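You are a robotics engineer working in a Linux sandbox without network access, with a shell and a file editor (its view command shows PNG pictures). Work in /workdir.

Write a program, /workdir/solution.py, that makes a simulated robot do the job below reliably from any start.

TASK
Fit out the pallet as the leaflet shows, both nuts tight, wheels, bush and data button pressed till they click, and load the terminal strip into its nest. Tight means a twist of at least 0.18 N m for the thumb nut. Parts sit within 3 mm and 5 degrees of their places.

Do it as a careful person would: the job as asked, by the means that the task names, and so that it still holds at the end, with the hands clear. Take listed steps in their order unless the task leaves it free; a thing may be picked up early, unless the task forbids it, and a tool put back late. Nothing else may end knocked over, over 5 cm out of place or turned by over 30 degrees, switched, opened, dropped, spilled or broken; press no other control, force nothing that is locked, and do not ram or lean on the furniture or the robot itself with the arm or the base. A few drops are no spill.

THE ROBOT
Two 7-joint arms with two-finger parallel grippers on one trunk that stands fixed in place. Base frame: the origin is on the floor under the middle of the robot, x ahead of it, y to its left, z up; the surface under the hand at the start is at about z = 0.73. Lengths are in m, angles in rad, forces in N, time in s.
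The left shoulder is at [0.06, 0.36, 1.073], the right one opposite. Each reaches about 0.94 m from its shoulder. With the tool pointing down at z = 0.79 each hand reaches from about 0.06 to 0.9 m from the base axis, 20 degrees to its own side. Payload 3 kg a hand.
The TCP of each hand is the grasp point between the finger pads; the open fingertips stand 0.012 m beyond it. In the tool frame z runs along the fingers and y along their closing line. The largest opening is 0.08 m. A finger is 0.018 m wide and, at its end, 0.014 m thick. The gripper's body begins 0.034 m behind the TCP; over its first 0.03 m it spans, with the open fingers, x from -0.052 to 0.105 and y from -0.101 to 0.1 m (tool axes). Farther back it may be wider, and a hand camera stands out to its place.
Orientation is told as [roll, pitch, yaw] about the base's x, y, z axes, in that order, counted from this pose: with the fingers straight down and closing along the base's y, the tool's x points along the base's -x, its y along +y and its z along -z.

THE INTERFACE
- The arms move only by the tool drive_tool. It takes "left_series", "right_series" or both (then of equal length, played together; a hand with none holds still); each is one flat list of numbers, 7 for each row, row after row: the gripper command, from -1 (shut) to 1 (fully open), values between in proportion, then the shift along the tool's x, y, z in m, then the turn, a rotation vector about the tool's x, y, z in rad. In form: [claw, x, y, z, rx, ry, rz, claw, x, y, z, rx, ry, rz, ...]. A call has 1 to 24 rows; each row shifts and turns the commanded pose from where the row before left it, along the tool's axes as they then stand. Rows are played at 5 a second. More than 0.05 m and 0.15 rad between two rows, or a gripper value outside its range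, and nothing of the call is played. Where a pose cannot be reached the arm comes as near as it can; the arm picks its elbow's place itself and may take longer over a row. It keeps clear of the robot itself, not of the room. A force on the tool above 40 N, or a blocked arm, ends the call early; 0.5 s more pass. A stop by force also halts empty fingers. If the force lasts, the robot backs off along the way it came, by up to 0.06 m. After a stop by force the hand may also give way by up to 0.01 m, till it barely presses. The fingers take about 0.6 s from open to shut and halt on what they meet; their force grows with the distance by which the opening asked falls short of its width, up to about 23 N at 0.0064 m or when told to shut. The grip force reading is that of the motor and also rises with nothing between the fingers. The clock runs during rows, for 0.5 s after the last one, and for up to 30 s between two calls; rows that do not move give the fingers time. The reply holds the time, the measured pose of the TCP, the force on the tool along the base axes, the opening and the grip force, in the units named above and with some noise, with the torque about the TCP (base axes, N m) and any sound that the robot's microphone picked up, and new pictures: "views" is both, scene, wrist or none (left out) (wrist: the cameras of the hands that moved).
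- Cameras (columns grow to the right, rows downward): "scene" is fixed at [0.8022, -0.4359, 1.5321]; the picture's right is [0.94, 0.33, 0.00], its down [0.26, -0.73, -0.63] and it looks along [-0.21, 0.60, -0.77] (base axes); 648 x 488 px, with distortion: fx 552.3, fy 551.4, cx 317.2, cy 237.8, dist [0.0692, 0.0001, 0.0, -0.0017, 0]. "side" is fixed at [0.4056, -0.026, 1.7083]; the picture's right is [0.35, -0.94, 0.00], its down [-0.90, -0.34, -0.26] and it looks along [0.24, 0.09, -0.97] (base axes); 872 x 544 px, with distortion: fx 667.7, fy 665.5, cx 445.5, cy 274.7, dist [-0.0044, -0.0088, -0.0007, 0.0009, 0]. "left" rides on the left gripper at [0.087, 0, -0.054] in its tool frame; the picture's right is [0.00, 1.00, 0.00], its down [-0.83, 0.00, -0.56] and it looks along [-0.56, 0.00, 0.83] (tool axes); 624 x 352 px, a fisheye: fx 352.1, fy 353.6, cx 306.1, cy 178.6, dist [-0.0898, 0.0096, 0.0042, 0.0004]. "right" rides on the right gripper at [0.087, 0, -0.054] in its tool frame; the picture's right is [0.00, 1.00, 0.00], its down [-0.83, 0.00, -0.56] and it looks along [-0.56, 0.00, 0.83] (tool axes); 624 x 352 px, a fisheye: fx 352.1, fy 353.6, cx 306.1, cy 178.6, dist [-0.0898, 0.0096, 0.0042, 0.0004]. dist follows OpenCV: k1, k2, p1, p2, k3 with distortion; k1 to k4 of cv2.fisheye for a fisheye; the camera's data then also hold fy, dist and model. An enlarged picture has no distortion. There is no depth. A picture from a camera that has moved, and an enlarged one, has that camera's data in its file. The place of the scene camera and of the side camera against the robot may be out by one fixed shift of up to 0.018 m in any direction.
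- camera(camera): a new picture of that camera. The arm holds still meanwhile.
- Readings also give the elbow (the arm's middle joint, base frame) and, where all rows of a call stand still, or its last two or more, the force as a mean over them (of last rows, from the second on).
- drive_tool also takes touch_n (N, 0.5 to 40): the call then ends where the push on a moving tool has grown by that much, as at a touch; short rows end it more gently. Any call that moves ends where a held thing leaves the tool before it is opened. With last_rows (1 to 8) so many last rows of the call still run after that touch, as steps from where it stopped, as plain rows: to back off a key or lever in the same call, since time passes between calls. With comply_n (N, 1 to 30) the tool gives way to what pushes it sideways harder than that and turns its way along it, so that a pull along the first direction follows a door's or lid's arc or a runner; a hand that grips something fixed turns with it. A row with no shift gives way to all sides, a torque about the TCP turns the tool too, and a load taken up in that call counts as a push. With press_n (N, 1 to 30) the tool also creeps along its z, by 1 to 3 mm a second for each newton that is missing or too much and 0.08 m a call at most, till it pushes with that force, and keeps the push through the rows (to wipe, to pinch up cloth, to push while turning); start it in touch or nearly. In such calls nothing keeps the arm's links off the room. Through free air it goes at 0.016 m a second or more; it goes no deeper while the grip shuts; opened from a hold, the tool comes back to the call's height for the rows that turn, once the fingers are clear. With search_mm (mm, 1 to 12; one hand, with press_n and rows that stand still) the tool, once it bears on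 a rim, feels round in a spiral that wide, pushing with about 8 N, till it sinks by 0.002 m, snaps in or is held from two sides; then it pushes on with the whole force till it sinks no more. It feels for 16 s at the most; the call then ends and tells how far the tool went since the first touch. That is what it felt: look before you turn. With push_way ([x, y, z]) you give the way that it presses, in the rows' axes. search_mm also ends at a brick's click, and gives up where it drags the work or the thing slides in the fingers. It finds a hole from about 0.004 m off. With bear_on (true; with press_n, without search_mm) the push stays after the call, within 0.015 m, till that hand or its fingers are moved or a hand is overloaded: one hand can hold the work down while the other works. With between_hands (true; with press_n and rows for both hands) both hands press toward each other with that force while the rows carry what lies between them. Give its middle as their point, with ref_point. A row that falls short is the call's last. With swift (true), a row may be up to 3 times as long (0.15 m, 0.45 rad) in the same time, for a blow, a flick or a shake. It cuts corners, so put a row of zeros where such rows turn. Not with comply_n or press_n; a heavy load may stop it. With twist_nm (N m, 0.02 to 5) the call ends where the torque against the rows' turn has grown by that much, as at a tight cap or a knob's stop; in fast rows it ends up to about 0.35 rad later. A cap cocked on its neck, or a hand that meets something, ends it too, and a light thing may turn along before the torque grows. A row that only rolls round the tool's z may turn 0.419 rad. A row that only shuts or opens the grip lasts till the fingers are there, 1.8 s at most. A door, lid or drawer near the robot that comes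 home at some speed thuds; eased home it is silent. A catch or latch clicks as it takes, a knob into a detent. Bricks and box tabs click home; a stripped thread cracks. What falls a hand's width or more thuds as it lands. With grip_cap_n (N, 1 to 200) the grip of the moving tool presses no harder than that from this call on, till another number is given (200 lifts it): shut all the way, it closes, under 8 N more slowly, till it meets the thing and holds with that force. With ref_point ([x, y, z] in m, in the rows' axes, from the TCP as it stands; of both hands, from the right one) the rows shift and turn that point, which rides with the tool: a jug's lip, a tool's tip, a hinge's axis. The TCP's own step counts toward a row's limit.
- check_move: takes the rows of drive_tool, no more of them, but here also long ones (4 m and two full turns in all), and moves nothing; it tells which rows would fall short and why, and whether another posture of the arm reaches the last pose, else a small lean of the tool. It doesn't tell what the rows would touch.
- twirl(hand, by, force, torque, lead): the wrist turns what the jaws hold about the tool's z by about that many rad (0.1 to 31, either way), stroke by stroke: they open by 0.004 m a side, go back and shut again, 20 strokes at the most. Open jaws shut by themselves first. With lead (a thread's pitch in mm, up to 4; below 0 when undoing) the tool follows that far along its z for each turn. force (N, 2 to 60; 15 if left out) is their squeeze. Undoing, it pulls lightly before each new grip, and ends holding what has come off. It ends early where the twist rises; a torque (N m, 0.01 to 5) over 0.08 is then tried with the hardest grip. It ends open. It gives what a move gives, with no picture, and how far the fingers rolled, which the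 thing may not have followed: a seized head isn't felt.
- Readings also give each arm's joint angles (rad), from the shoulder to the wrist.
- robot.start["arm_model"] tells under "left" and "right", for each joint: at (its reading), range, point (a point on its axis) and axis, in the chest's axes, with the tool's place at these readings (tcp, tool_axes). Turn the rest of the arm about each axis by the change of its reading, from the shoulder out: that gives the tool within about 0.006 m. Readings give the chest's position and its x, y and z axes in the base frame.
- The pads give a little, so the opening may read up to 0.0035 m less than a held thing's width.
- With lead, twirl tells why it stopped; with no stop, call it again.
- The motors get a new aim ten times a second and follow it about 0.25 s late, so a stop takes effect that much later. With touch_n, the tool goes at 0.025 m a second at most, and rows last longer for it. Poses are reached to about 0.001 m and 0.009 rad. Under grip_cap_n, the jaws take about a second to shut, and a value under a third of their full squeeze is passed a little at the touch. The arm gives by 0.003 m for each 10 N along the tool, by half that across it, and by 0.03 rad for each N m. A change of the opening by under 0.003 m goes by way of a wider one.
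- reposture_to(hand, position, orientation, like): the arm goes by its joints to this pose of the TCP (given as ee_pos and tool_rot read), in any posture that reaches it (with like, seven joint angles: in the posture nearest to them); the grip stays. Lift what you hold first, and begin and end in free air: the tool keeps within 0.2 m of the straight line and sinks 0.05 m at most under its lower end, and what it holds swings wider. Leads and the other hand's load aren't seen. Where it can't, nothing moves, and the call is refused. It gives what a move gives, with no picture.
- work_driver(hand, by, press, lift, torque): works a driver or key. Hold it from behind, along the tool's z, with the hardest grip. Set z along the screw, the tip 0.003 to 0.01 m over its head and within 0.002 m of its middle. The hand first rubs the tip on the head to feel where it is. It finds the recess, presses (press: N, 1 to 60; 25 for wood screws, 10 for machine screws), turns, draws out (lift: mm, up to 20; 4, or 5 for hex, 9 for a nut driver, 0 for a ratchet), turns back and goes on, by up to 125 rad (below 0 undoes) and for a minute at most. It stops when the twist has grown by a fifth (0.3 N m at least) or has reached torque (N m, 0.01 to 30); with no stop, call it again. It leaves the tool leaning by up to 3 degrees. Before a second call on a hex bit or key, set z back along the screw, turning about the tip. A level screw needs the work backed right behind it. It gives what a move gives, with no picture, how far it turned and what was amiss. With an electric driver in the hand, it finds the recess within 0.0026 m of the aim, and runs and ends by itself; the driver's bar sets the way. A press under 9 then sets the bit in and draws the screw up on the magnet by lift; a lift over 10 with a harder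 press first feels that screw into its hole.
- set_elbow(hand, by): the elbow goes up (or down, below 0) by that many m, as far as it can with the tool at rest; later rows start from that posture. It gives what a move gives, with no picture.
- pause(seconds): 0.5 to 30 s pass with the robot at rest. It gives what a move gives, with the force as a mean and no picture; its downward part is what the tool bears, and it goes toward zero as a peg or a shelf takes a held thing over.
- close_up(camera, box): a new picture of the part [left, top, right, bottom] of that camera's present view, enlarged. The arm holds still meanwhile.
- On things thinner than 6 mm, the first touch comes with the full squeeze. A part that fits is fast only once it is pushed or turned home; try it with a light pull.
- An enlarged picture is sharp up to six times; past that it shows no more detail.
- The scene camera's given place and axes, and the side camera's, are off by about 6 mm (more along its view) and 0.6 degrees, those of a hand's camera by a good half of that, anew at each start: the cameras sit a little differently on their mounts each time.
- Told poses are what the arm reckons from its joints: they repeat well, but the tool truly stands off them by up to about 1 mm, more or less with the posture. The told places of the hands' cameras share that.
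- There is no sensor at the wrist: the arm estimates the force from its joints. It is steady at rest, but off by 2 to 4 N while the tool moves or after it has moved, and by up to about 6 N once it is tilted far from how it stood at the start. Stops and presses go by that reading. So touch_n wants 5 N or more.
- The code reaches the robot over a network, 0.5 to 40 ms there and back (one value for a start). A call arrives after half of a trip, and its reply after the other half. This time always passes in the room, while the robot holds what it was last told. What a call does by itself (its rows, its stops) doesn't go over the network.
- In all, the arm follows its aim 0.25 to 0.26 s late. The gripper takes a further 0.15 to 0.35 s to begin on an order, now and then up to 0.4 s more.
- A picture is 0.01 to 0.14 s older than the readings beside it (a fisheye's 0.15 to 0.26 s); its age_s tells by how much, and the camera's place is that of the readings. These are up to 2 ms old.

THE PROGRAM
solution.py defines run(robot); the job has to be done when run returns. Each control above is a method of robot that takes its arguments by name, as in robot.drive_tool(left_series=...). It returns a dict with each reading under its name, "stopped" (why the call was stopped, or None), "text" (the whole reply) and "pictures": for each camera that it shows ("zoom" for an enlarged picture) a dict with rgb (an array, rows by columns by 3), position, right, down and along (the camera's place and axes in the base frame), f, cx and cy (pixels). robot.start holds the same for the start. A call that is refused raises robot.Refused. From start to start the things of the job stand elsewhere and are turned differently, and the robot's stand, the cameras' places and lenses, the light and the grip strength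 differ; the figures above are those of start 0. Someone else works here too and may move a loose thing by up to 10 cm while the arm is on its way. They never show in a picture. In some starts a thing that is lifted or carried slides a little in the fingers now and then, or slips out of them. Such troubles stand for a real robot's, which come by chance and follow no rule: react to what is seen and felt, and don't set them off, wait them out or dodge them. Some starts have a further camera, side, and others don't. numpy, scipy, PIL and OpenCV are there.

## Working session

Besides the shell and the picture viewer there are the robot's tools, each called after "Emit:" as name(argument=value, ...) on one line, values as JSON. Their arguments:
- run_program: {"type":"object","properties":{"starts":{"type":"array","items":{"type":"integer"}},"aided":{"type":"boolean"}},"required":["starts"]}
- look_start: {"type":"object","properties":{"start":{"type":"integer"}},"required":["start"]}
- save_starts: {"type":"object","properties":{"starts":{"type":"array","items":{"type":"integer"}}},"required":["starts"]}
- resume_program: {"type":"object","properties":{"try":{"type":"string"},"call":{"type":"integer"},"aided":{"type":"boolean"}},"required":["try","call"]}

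Start 0 reads:
time_s: 0.0
left_ee_pos: [0.4649, 0.2597, 1.0434]
left_tool_rot: [0.0, 0.0, 0.0]
left_wrist_force: [0.0, 0.0, 0.0]
left_ft_torque: [0.0, 0.0, 0.0]
left_opening: 0.08
left_finger_force: 0.0
left_joint angles: [0.101, -0.367, 0.138, 2.529, 0.059, 0.976, 0.195]
left_elbow: [0.0222, 0.352, 1.3971]
right_ee_pos: [0.5462, -0.226, 1.0847]
right_tool_rot: [0.0, 0.0, 0.0]
right_wrist_force: [0.0, 0.0, 0.0]
right_ft_torque: [0.0, 0.0, 0.0]
right_opening: 0.08
right_finger_force: 0.1
right_joint angles: [0.171, -0.14, 0.094, 2.194, 0.016, 1.087, 0.258]
right_elbow: [0.0959, -0.3459, 1.3971]
chest position: [-0.0001, -0.0001, 1.073]
chest axes: [[1.0, 0.0, 0.0], [0.0, 1.0, 0.0], [0.0, 0.0, 1.0]]
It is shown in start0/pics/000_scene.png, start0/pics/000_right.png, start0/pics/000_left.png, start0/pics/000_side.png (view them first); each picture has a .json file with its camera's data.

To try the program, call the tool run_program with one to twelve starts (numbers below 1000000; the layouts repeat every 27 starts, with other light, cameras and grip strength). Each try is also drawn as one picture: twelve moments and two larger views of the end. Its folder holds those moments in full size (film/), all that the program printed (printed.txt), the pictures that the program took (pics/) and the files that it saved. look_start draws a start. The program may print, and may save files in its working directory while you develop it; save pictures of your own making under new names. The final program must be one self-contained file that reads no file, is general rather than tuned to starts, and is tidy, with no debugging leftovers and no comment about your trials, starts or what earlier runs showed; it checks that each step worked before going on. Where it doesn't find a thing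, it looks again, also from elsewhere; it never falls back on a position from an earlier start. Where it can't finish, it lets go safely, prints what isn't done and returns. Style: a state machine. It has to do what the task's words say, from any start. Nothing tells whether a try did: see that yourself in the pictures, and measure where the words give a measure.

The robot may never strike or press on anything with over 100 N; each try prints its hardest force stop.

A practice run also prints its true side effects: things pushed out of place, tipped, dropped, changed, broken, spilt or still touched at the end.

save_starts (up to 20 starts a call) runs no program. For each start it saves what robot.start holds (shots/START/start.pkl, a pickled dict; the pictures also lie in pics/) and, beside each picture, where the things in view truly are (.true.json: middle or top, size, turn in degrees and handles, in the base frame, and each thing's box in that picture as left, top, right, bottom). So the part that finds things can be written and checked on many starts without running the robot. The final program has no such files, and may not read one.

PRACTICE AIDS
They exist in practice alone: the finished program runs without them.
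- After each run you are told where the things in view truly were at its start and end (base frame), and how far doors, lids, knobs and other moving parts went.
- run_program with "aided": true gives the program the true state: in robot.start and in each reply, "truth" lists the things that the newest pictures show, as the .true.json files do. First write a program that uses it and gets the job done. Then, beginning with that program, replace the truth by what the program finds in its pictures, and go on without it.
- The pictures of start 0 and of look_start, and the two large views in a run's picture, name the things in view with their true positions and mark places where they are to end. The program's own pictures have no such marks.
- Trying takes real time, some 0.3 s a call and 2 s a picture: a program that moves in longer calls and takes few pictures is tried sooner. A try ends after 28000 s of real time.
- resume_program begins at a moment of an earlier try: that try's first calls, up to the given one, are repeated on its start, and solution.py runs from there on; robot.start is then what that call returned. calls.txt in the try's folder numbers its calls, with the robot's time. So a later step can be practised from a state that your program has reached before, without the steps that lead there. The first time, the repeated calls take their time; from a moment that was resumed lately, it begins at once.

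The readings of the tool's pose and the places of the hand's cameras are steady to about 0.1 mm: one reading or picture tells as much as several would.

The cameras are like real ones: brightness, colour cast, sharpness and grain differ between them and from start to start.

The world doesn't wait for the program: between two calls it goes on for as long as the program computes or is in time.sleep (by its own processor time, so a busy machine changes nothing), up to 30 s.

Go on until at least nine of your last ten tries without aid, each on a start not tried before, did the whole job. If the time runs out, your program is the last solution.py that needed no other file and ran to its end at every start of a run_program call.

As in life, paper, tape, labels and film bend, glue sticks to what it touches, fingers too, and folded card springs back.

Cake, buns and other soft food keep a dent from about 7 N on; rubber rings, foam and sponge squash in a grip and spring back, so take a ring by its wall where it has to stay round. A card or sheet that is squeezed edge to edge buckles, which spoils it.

```bash
cd /workdir; ls -laR . | head -50; cat start0/pics/*.json; nproc; free -g; python3 -V; python3 -c "import cv2, numpy, scipy; print(cv2.__version__, numpy.__version__, scipy.__version__)"
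```

```text
.:
total 16
drwxr-xr-x  4 agent agent 4096 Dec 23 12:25 .
drwxr-xr-x 22 root  root  4096 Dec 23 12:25 ..
drwxr-xr-x  2 agent agent 4096 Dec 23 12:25 pics
drwxr-xr-x  3 agent agent 4096 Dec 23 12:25 start0

./pics:
total 8
drwxr-xr-x 2 agent agent 4096 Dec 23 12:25 .
drwxr-xr-x 4 agent agent 4096 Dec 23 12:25 ..

./start0:
total 12
drwxr-xr-x 3 agent agent 4096 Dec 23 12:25 .
drwxr-xr-x 4 agent agent 4096 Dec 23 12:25 ..
drwxr-xr-x 2 agent agent 4096 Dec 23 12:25 pics

./start0/pics:
total 1632
drwxr-xr-x 2 agent agent   4096 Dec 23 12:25 .
drwxr-xr-x 3 agent agent   4096 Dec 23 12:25 ..
-rw-r--r-- 1 agent agent    270 Jan  1  1970 000_left.json
-rw-r--r-- 1 agent agent 323382 Jan  1  1970 000_left.png
-rw-r--r-- 1 agent agent    272 Jan  1  1970 000_right.json
-rw-r--r-- 1 agent agent 356038 Jan  1  1970 000_right.png
-rw-r--r-- 1 agent agent    272 Jan  1  1970 000_scene.json
-rw-r--r-- 1 agent agent 416643 Jan  1  1970 000_scene.png
-rw-r--r-- 1 agent agent    276 Jan  1  1970 000_side.json
-rw-r--r-- 1 agent agent 547535 Jan  1  1970 000_side.png
{"position": [0.3779, 0.2599, 1.0968], "right": [0.0001, 1.0, -0.0011], "down": [0.8261, 0.0005, 0.5635], "along": [0.5635, -0.001, -0.8262], "f": 352.1, "cx": 306.1, "cy": 178.6, "fy": 353.6, "dist": [-0.0898, 0.0096, 0.0042, 0.0004], "model": "fisheye", "age_s": 0.18}{"position": [0.4595, -0.2265, 1.1385], "right": [0.0005, 1.0, -0.0009], "down": [0.8268, 0.0002, 0.5625], "along": [0.5625, -0.001, -0.8268], "f": 352.1, "cx": 306.1, "cy": 178.6, "fy": 353.6, "dist": [-0.0898, 0.0096, 0.0042, 0.0004], "model": "fisheye", "age_s": 0.196}{"position": [0.8022, -0.4359, 1.5321], "right": [0.9434, 0.3317, 0.0], "down": [0.2568, -0.7305, -0.6328], "along": [-0.2099, 0.597, -0.7743], "f": 552.3, "cx": 317.2, "cy": 237.8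, "fy": 551.4, "dist": [0.0692, 0.0001, 0.0, -0.0017, 0], "model": "radial", "age_s": 0.056}{"position": [0.4056, -0.026, 1.7083], "right": [0.3542, -0.9352, 0.0], "down": [-0.903, -0.342, -0.2601], "along": [0.2432, 0.0921, -0.9656], "f": 667.7, "cx": 445.5, "cy": 274.7, "fy": 665.5, "dist": [-0.0044, -0.0088, -0.0007, 0.0009, 0], "model": "radial", "age_s": 0.044}2
               total        used        free      shared  buff/cache   available
Mem:               3           0           3           0           0           3
Swap:              0           0           0
Python 3.13.15
4.12.0 2.3.5 1.16.1
```

View /workdir/start0/pics/000_scene.png

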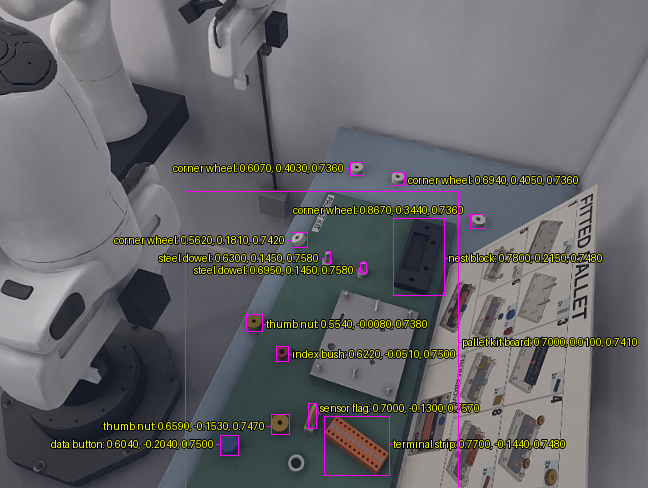

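View /workdir/start0/pics/000_side.png

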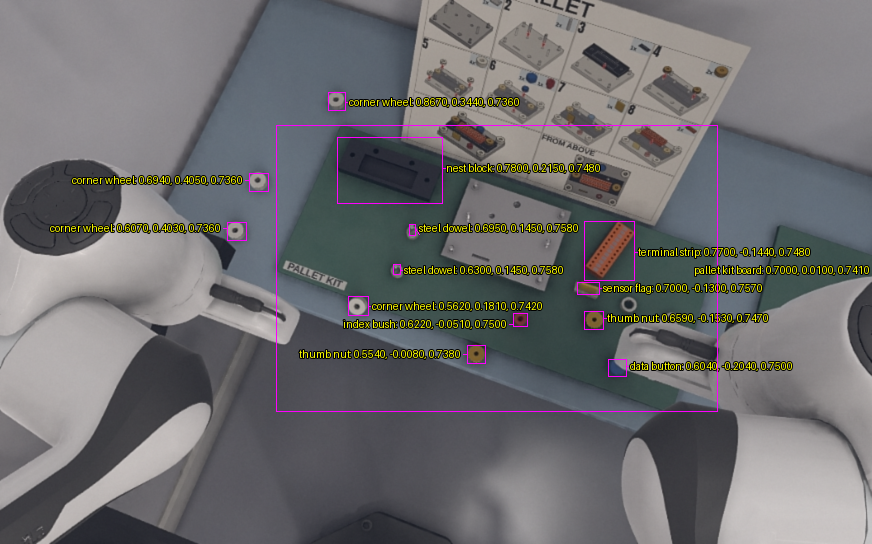

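View /workdir/start0/pics/000_left.png

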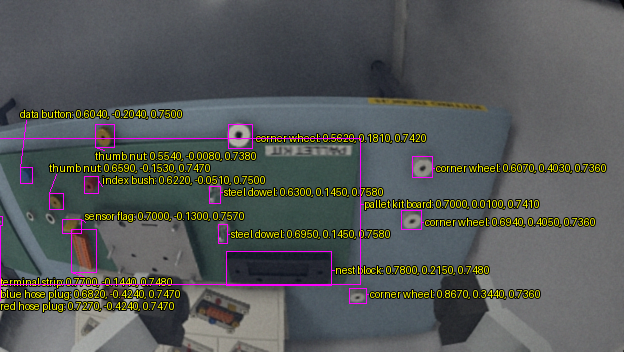

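View /workdir/start0/pics/000_right.png

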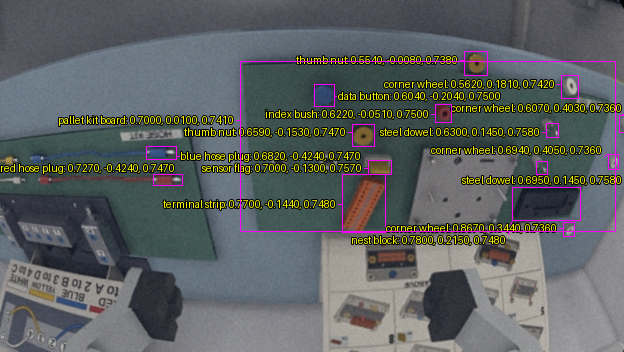

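Emit:
save_starts(starts=[0,1,2,3,4,5,6,7,8,9,10,11,12,13,14,15,16,17,18,19])

```text
shots/0: start.pkl, pics/000_scene.true.json, pics/000_right.true.json, pics/000_left.true.json, pics/000_side.true.json
shots/1: start.pkl, pics/000_scene.true.json, pics/000_right.true.json, pics/000_left.true.json, pics/000_side.true.json
shots/2: start.pkl, pics/000_scene.true.json, pics/000_right.true.json, pics/000_left.true.json, pics/000_side.true.json
shots/3: start.pkl, pics/000_scene.true.json, pics/000_right.true.json, pics/000_left.true.json, pics/000_side.true.json
shots/4: start.pkl, pics/000_scene.true.json, pics/000_right.true.json, pics/000_left.true.json, pics/000_side.true.json
shots/5: start.pkl, pics/000_scene.true.json, pics/000_right.true.json, pics/000_left.true.json, pics/000_side.true.json
shots/6: start.pkl, pics/000_scene.true.json, pics/000_right.true.json, pics/000_left.true.json, pics/000_side.true.json
shots/7: start.pkl, pics/000_scene.true.json, pics/000_right.true.json, pics/000_left.true.json, pics/000_side.true.json
shots/8: start.pkl, pics/000_scene.true.json, pics/000_right.true.json, pics/000_left.true.json, pics/000_side.true.json
shots/9: start.pkl, pics/000_scene.true.json, pics/000_right.true.json, pics/000_left.true.json, pics/000_side.true.json
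shots/10: start.pkl, pics/000_scene.true.json, pics/000_right.true.json, pics/000_left.true.json, pics/000_side.true.json
shots/11: start.pkl, pics/000_scene.true.json, pics/000_right.true.json, pics/000_left.true.json, pics/000_side.true.json
shots/12: start.pkl, pics/000_scene.true.json, pics/000_right.true.json, pics/000_left.true.json, pics/000_side.true.json
shots/13: start.pkl, pics/000_scene.true.json, pics/000_right.true.json, pics/000_left.true.json, pics/000_side.true.json
shots/14: start.pkl, pics/000_scene.true.json, pics/000_right.true.json, pics/000_left.true.json, pics/000_side.true.json
shots/15: start.pkl, pics/000_scene.true.json, pics/000_right.true.json, pics/000_left.true.json, pics/000_side.true.json
shots/16: start.pkl, pics/000_scene.true.json, pics/000_right.true.json, pics/000_left.true.json, pics/000_side.true.json
shots/17: start.pkl, pics/000_scene.true.json, pics/000_right.true.json, pics/000_left.true.json, pics/000_side.true.json
shots/18: start.pkl, pics/000_scene.true.json, pics/000_right.true.json, pics/000_left.true.json, pics/000_side.true.json
shots/19: start.pkl, pics/000_scene.true.json, pics/000_right.true.json, pics/000_left.true.json, pics/000_side.true.json
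```

Emit:
look_start(start=1)

```text
time_s: 0.0
left_ee_pos: [0.5949, 0.3642, 1.0575]
left_tool_rot: [0.0, 0.0, 0.0]
left_wrist_force: [0.0, 0.0, 0.0]
left_ft_torque: [0.0, 0.0, 0.0]
left_opening: 0.0801
left_finger_force: 0.1
left_joint angles: [-0.009, -0.023, 0.002, 2.133, 0.0, 1.031, -0.009]
left_elbow: [0.1351, 0.3611, 1.3911]
right_ee_pos: [0.5802, -0.166, 1.0195]
right_tool_rot: [0.0, -0.002, 0.001]
right_wrist_force: [0.0, 0.0, 0.0]
right_ft_torque: [0.0, 0.0, 0.0]
right_opening: 0.0801
right_finger_force: 0.1
right_joint angles: [0.267, 0.077, 0.091, 2.114, -0.01, 0.953, 0.361]
right_elbow: [0.1601, -0.3249, 1.382]
chest position: [-0.0001, -0.0001, 1.0731]
chest axes: [[1.0, 0.0, 0.0], [0.0, 1.0, 0.0], [0.0, 0.0, 1.0]]
pictures: runs/002_start1/pics/000_scene.png, runs/002_start1/pics/000_right.png, runs/002_start1/pics/000_left.png, runs/002_start1/pics/000_side.png
```

```bash
cd /workdir; ls shots/0 shots/0/pics; cat shots/0/pics/000_side.true.json; echo; python3 -c "
import pickle
d=pickle.load(open('shots/0/start.pkl','rb'))
for k,v in d.items():
    if k=='pictures':
        for c,p in v.items(): print(c,{a:(b if a!='rgb' else b.shape) for a,b in p.items()})
    else: print(k,v)
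"
```

```text
shots/0:
pics
start.pkl

shots/0/pics:
000_left.json
000_left.png
000_left.true.json
000_right.json
000_right.png
000_right.true.json
000_scene.json
000_scene.png
000_scene.true.json
000_side.json
000_side.png
000_side.true.json
{"time_s": 0.0, "things": [{"name": "steel dowel", "centre": [0.63, 0.145, 0.758], "size": [0.008, 0.008, 0.036], "yaw": -90.0, "tilt": 0, "foot_top_z": [0.74, 0.776], "box": [393, 264, 400, 274]}, {"name": "steel dowel", "centre": [0.695, 0.145, 0.758], "size": [0.008, 0.008, 0.036], "yaw": -90.0, "tilt": 0, "foot_top_z": [0.74, 0.776], "box": [409, 224, 415, 235]}, {"name": "nest block", "centre": [0.78, 0.215, 0.748], "size": [0.152, 0.056, 0.016], "yaw": -90.0, "tilt": 0, "foot_top_z": [0.74, 0.756], "box": [337, 137, 442, 203]}, {"name": "sensor flag", "centre": [0.7, -0.13, 0.757], "size": [0.026, 0.004, 0.034], "yaw": -90.0, "tilt": 0, "foot_top_z": [0.74, 0.774], "box": [577, 282, 599, 294]}, {"name": "terminal strip", "centre": [0.77, -0.144, 0.748], "size": [0.088, 0.03, 0.017], "yaw": -17.0, "tilt": 0, "foot_top_z": [0.74, 0.757], "box": [584, 221, 634, 280]}, {"name": "corner wheel", "centre": [0.867, 0.344, 0.736], "size": [0.026, 0.026, 0.012], "yaw": 55.0, "tilt": 0, "foot_top_z": [0.73, 0.742], "box": [328, 92, 345, 110]}, {"name": "corner wheel", "centre": [0.694, 0.405, 0.736], "size": [0.026, 0.026, 0.012], "yaw": -44.0, "tilt": 0, "foot_top_z": [0.73, 0.742], "box": [249, 173, 268, 191]}, {"name": "corner wheel", "centre": [0.607, 0.403, 0.736], "size": [0.026, 0.026, 0.012], "yaw": 102.0, "tilt": 0, "foot_top_z": [0.73, 0.742], "box": [227, 222, 246, 240]}, {"name": "corner wheel", "centre": [0.562, 0.181, 0.742], "size": [0.026, 0.026, 0.012], "yaw": 148.0, "tilt": 33, "foot_top_z": [0.727, 0.756], "box": [348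, 296, 368, 315]}, {"name": "thumb nut", "centre": [0.659, -0.153, 0.747], "size": [0.026, 0.026, 0.015], "yaw": 78.0, "tilt": 0, "foot_top_z": [0.74, 0.755], "box": [584, 311, 603, 329]}, {"name": "thumb nut", "centre": [0.554, -0.008, 0.738], "size": [0.026, 0.026, 0.015], "yaw": 100.0, "tilt": 0, "foot_top_z": [0.73, 0.745], "box": [467, 345, 485, 363]}, {"name": "index bush", "centre": [0.622, -0.051, 0.75], "size": [0.018, 0.018, 0.021], "yaw": 171.0, "tilt": 0, "foot_top_z": [0.74, 0.761], "box": [513, 313, 527, 326]}, {"name": "data button", "centre": [0.604, -0.204, 0.75], "size": [0.024, 0.024, 0.02], "yaw": 3.0, "tilt": 0, "foot_top_z": [0.74, 0.76], "box": [608, 359, 626, 376]}, {"name": "blue hose plug", "centre": [0.682, -0.424, 0.747], "size": [0.014, 0.014, 0.045], "yaw": -112.0, "tilt": 90, "foot_top_z": [0.74, 0.754]}, {"name": "red hose plug", "centre": [0.727, -0.424, 0.747], "size": [0.014, 0.014, 0.045], "yaw": -112.0, "tilt": 90, "foot_top_z": [0.74, 0.754]}, {"name": "pallet kit board", "centre": [0.7, 0.01, 0.741], "size": [0.62, 0.26, 0.022], "yaw": -90.0, "tilt": 0, "foot_top_z": [0.73, 0.752], "box": [276, 125, 717, 411]}]}
stopped None
text time_s: 0.0
left_ee_pos: [0.4649, 0.2597, 1.0434]
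left_tool_rot: [0.0, 0.0, 0.0]
left_wrist_force: [0.0, 0.0, 0.0]
left_ft_torque: [0.0, 0.0, 0.0]
left_opening: 0.08
left_finger_force: 0.0
left_joint angles: [0.101, -0.367, 0.138, 2.529, 0.059, 0.976, 0.195]
left_elbow: [0.0222, 0.352, 1.3971]
right_ee_pos: [0.5462, -0.226, 1.0847]
right_tool_rot: [0.0, 0.0, 0.0]
right_wrist_force: [0.0, 0.0, 0.0]
right_ft_torque: [0.0, 0.0, 0.0]
right_opening: 0.08
right_finger_force: 0.1
right_joint angles: [0.171, -0.14, 0.094, 2.194, 0.016, 1.087, 0.258]
right_elbow: [0.0959, -0.3459, 1.3971]
chest position: [-0.0001, -0.0001, 1.073]
chest axes: [[1.0, 0.0, 0.0], [0.0, 1.0, 0.0], [0.0, 0.0, 1.0]]
time_s 0.0
left_ee_pos [0.4649, 0.2597, 1.0434]
left_tool_rot [0.0, 0.0, 0.0]
left_wrist_force [0.0, 0.0, 0.0]
left_ft_torque [0.0, 0.0, 0.0]
left_opening 0.08
left_finger_force 0.0
left_joint angles [0.101, -0.367, 0.138, 2.529, 0.059, 0.976, 0.195]
left_elbow [0.0222, 0.352, 1.3971]
right_ee_pos [0.5462, -0.226, 1.0847]
right_tool_rot [0.0, 0.0, 0.0]
right_wrist_force [0.0, 0.0, 0.0]
right_ft_torque [0.0, 0.0, 0.0]
right_opening 0.08
right_finger_force 0.1
right_joint angles [0.171, -0.14, 0.094, 2.194, 0.016, 1.087, 0.258]
right_elbow [0.0959, -0.3459, 1.3971]
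chest position [-0.0001, -0.0001, 1.073]
chest axes [[1.0, 0.0, 0.0], [0.0, 1.0, 0.0], [0.0, 0.0, 1.0]]
scene {'position': array([ 0.8022, -0.4359,  1.5321]), 'right': array([0.9434, 0.3317, 0.    ]), 'down': array([ 0.2568, -0.7305, -0.6328]), 'along': array([-0.2099,  0.597 , -0.7743]), 'f': 552.3, 'cx': 317.2, 'cy': 237.8, 'fy': 551.4, 'dist': array([ 0.0692,  0.0001,  0.    , -0.0017,  0.    ]), 'model': 'radial', 'age_s': 0.056, 'rgb': (488, 648, 3)}
right {'position': array([ 0.4595, -0.2265,  1.1385]), 'right': array([ 5.e-04,  1.e+00, -9.e-04]), 'down': array([8.268e-01, 2.000e-04, 5.625e-01]), 'along': array([ 0.5625, -0.001 , -0.8268]), 'f': 352.1, 'cx': 306.1, 'cy': 178.6, 'fy': 353.6, 'dist': array([-0.0898,  0.0096,  0.0042,  0.0004]), 'model': 'fisheye', 'age_s': 0.196, 'rgb': (352, 624, 3)}
left {'position': array([0.3779, 0.2599, 1.0968]), 'right': array([ 1.0e-04,  1.0e+00, -1.1e-03]), 'down': array([8.261e-01, 5.000e-04, 5.635e-01]), 'along': array([ 0.5635, -0.001 , -0.8262]), 'f': 352.1, 'cx': 306.1, 'cy': 178.6, 'fy': 353.6, 'dist': array([-0.0898,  0.0096,  0.0042,  0.0004]), 'model': 'fisheye', 'age_s': 0.18, 'rgb': (352, 624, 3)}
side {'position': array([ 0.4056, -0.026 ,  1.7083]), 'right': array([ 0.3542, -0.9352,  0.    ]), 'down': array([-0.903 , -0.342 , -0.2601]), 'along': array([ 0.2432,  0.0921, -0.9656]), 'f': 667.7, 'cx': 445.5, 'cy': 274.7, 'fy': 665.5, 'dist': array([-0.0044, -0.0088, -0.0007,  0.0009,  0.    ]), 'model': 'radial', 'age_s': 0.044, 'rgb': (544, 872, 3)}
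arm_model {'left': {'at': [0.10071, -0.36634, 0.13718, 2.52933, 0.05899, 0.97599, 0.19565], 'range': [[-2.86234, 2.86234], [-1.72788, 1.72788], [-2.86234, 2.86234], [0.10472, 3.03687], [-2.86234, 2.86234], [-0.57596, 3.12414], [-3.64774, 2.07694]], 'point': [[0.06, 0.36, 0.0], [0.06, 0.36, 0.0], [-0.0526, 0.3714, 0.295], [0.0221, 0.3525, 0.3243], [0.3785, 0.2769, 0.1775], [0.3785, 0.2769, 0.1775], [0.4649, 0.2598, 0.0705]], 'axis': [[0.0, 0.0, -1.0], [0.1004, 0.9949, 0.0], [0.3564, -0.036, -0.9336], [0.2265, 0.9728, 0.049], [-0.8127, 0.161, 0.56], [0.1944, 0.9809, 0.0001], [-0.0005, 0.0, 1.0]], 'slides': [False, False, False, False, False, False, False], 'tcp': [0.4649, 0.2598, -0.0295], 'tool_axes': [[-1.0, 0.0, -0.0005], [0.0, 1.0, 0.0], [0.0005, 0.0, -1.0]]}, 'right': {'at': [0.17122, -0.1391, 0.09407, 2.19318, 0.01501, 1.08734, 0.25796], 'range': [[-2.86234, 2.86234], [-1.72788, 1.72788], [-2.86234, 2.86234], [0.10472, 3.03687], [-2.86234, 2.86234], [-0.57596, 3.12414], [-3.64774, 2.07694]], 'point': [[0.06, -0.36, 0.0], [0.06, -0.36, 0.0], [0.0168, -0.3675, 0.3129], [0.0957, -0.346, 0.3243], [0.4612, -0.2484, 0.2187], [0.4612, -0.2484, 0.2187], [0.5462, -0.226, 0.1117]], 'axis': [[0.0, 0.0, 1.0], [-0.1703, 0.9854, 0.0], [-0.1366, -0.0236, 0.9903], [-0.2613, 0.9652, -0.013], [0.856, 0.2255, -0.4652], [-0.2545, 0.9671, 0.0003], [-0.0005, 0.0002, -1.0]], 'slides': [False, False, False, False, False, False, False], 'tcp': [0.5462, -0.226, 0.0117], 'tool_axes': [[-1.0, 0.0005, 0.0005], [0.0005, 1.0, 0.0002], [-0.0005, 0.0002, -1.0]]}}
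```

```bash
cd /workdir; mkdir -p v; python3 -c "
from PIL import Image
import glob
for g in range(3):
    W=Image.new('RGB',(3*648,3*488))
    for i in range(9):
        s=g*9+i
        if s>19: break
        im=Image.open(f'shots/{s}/pics/000_scene.png'); print(s,im.size,Image.open(f'shots/{s}/pics/000_side.png').size,Image.open(f'shots/{s}/pics/000_left.png').size)
        W.paste(im.resize((648,488)),((i%3)*648,(i//3)*488))
    W.save(f'v/scene{g}.png')
"
```

```text
0 (648, 488) (872, 544) (624, 352)
1 (648, 488) (872, 544) (624, 352)
2 (648, 488) (872, 544) (624, 352)
3 (648, 488) (872, 544) (624, 352)
4 (648, 488) (872, 544) (624, 352)
5 (648, 488) (872, 544) (624, 352)
6 (648, 488) (872, 544) (624, 352)
7 (648, 488) (872, 544) (624, 352)
8 (648, 488) (872, 544) (624, 352)
9 (648, 488) (872, 544) (624, 352)
10 (648, 488) (872, 544) (624, 352)
11 (648, 488) (872, 544) (624, 352)
12 (648, 488) (872, 544) (624, 352)
13 (648, 488) (872, 544) (624, 352)
14 (648, 488) (872, 544) (624, 352)
15 (648, 488) (872, 544) (624, 352)
16 (648, 488) (872, 544) (624, 352)
17 (648, 488) (872, 544) (624, 352)
18 (648, 488) (872, 544) (624, 352)
19 (648, 488) (872, 544) (624, 352)
```

View /workdir/v/scene0.png

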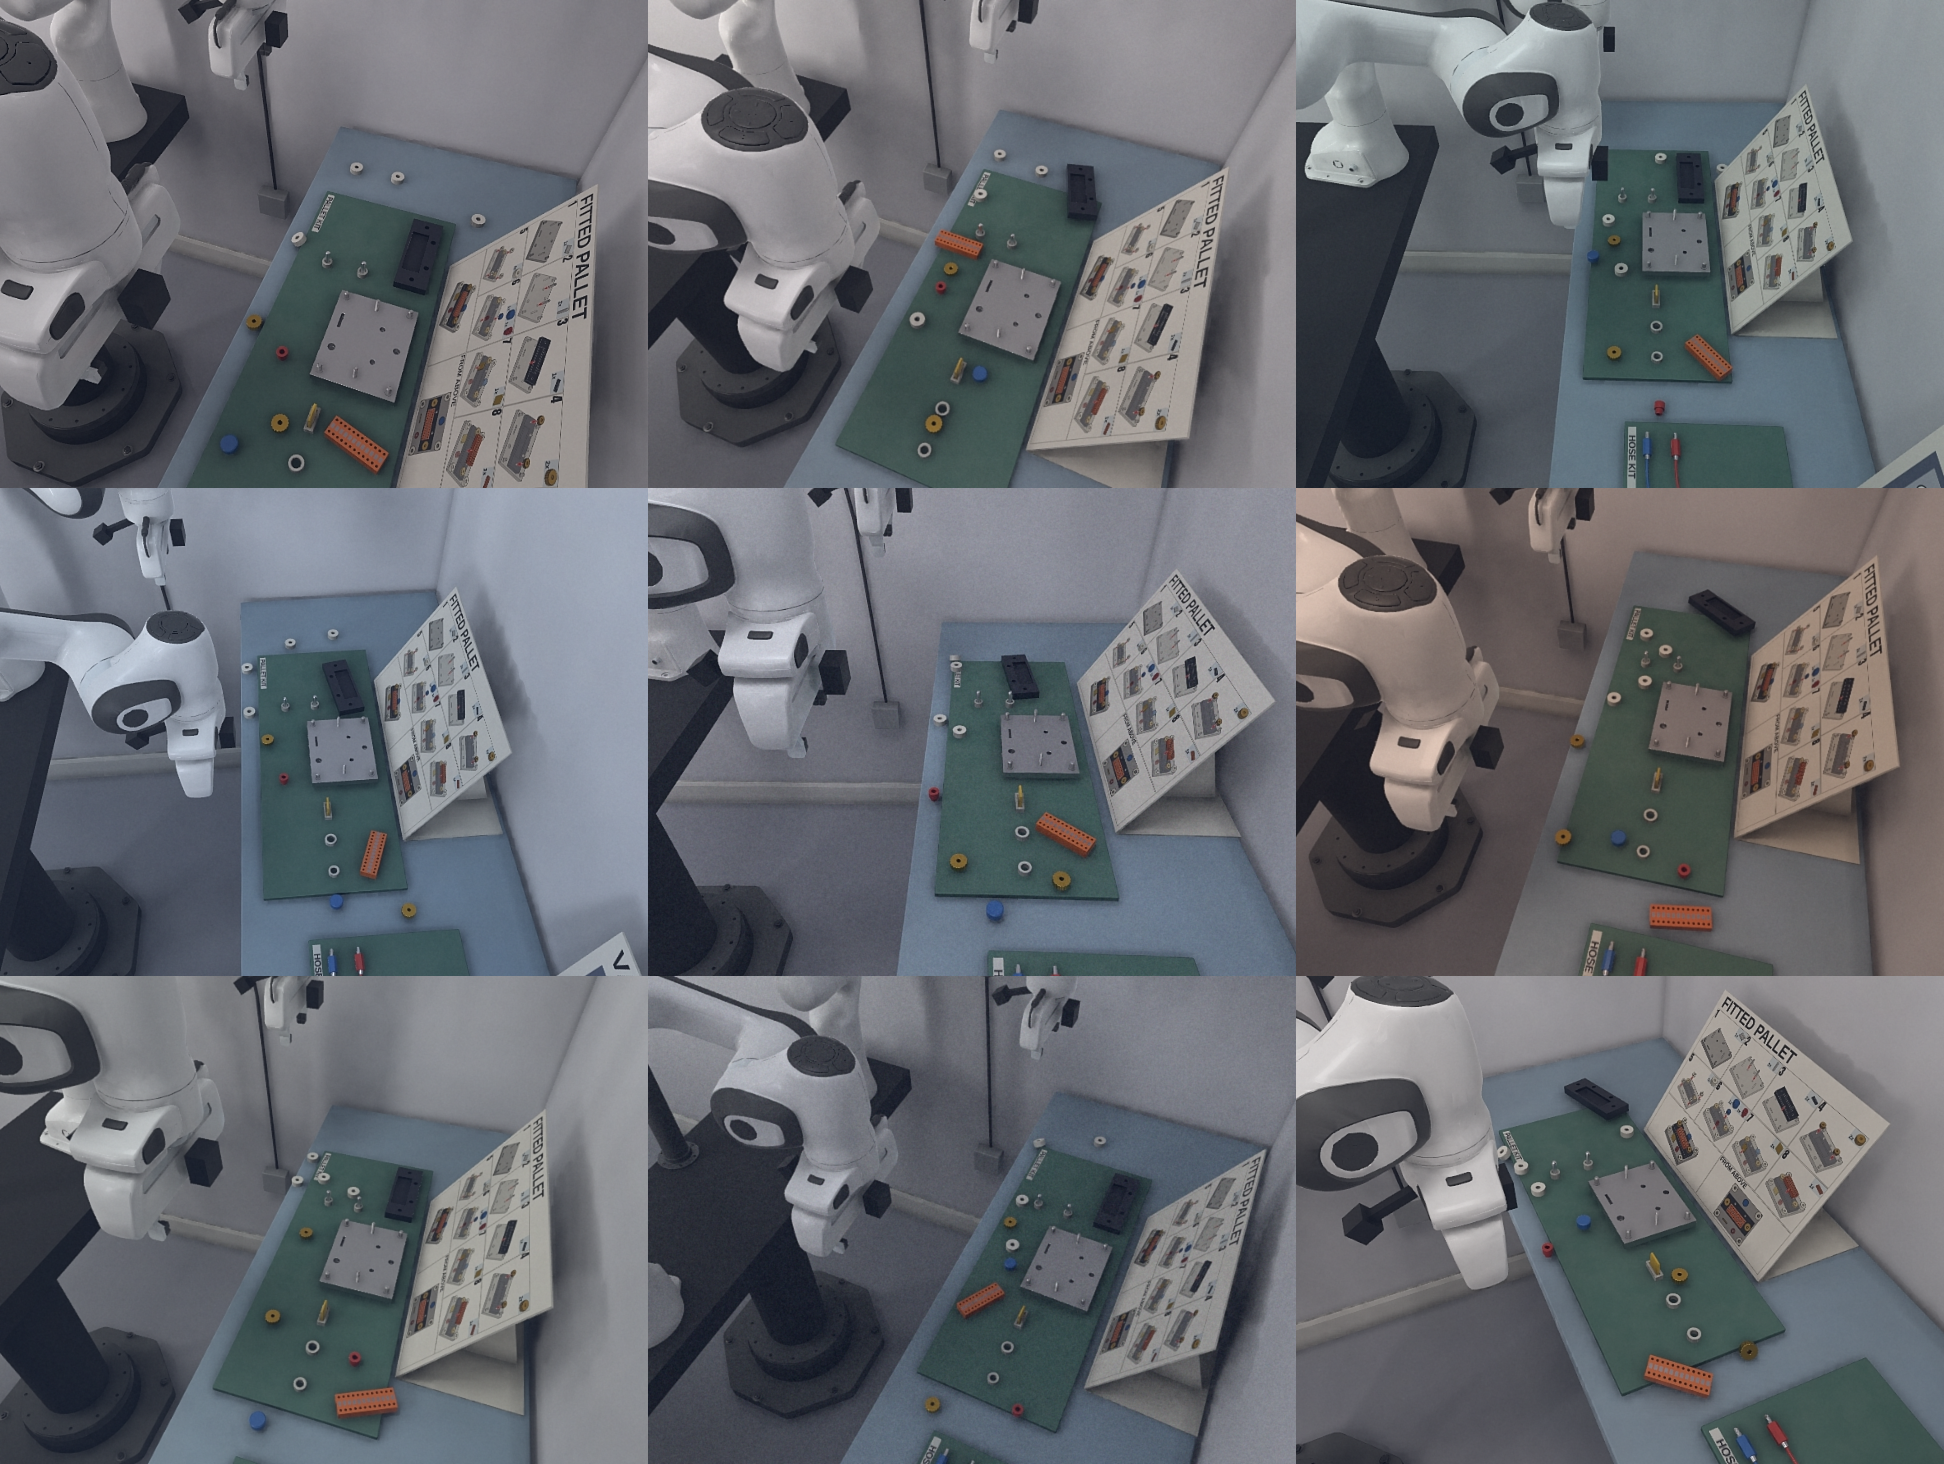

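Emit:
save_starts(starts=[20,21,22,23,24,25,26,27,28,29,30,54,81,1001,52344,777777])

```text
shots/20: start.pkl, pics/000_scene.true.json, pics/000_right.true.json, pics/000_left.true.json, pics/000_side.true.json
shots/21: start.pkl, pics/000_scene.true.json, pics/000_right.true.json, pics/000_left.true.json, pics/000_side.true.json
shots/22: start.pkl, pics/000_scene.true.json, pics/000_right.true.json, pics/000_left.true.json, pics/000_side.true.json
shots/23: start.pkl, pics/000_scene.true.json, pics/000_right.true.json, pics/000_left.true.json, pics/000_side.true.json
shots/24: start.pkl, pics/000_scene.true.json, pics/000_right.true.json, pics/000_left.true.json, pics/000_side.true.json
shots/25: start.pkl, pics/000_scene.true.json, pics/000_right.true.json, pics/000_left.true.json, pics/000_side.true.json
shots/26: start.pkl, pics/000_scene.true.json, pics/000_right.true.json, pics/000_left.true.json, pics/000_side.true.json
shots/27: start.pkl, pics/000_scene.true.json, pics/000_right.true.json, pics/000_left.true.json, pics/000_side.true.json
shots/28: start.pkl, pics/000_scene.true.json, pics/000_right.true.json, pics/000_left.true.json, pics/000_side.true.json
shots/29: start.pkl, pics/000_scene.true.json, pics/000_right.true.json, pics/000_left.true.json, pics/000_side.true.json
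shots/30: start.pkl, pics/000_scene.true.json, pics/000_right.true.json, pics/000_left.true.json, pics/000_side.true.json
shots/54: start.pkl, pics/000_scene.true.json, pics/000_right.true.json, pics/000_left.true.json, pics/000_side.true.json
shots/81: start.pkl, pics/000_scene.true.json, pics/000_right.true.json, pics/000_left.true.json, pics/000_side.true.json
shots/1001: start.pkl, pics/000_scene.true.json, pics/000_right.true.json, pics/000_left.true.json, pics/000_side.true.json
shots/52344: start.pkl, pics/000_scene.true.json, pics/000_right.true.json, pics/000_left.true.json, pics/000_side.true.json
shots/777777: start.pkl, pics/000_scene.true.json, pics/000_right.true.json, pics/000_left.true.json, pics/000_side.true.json
```

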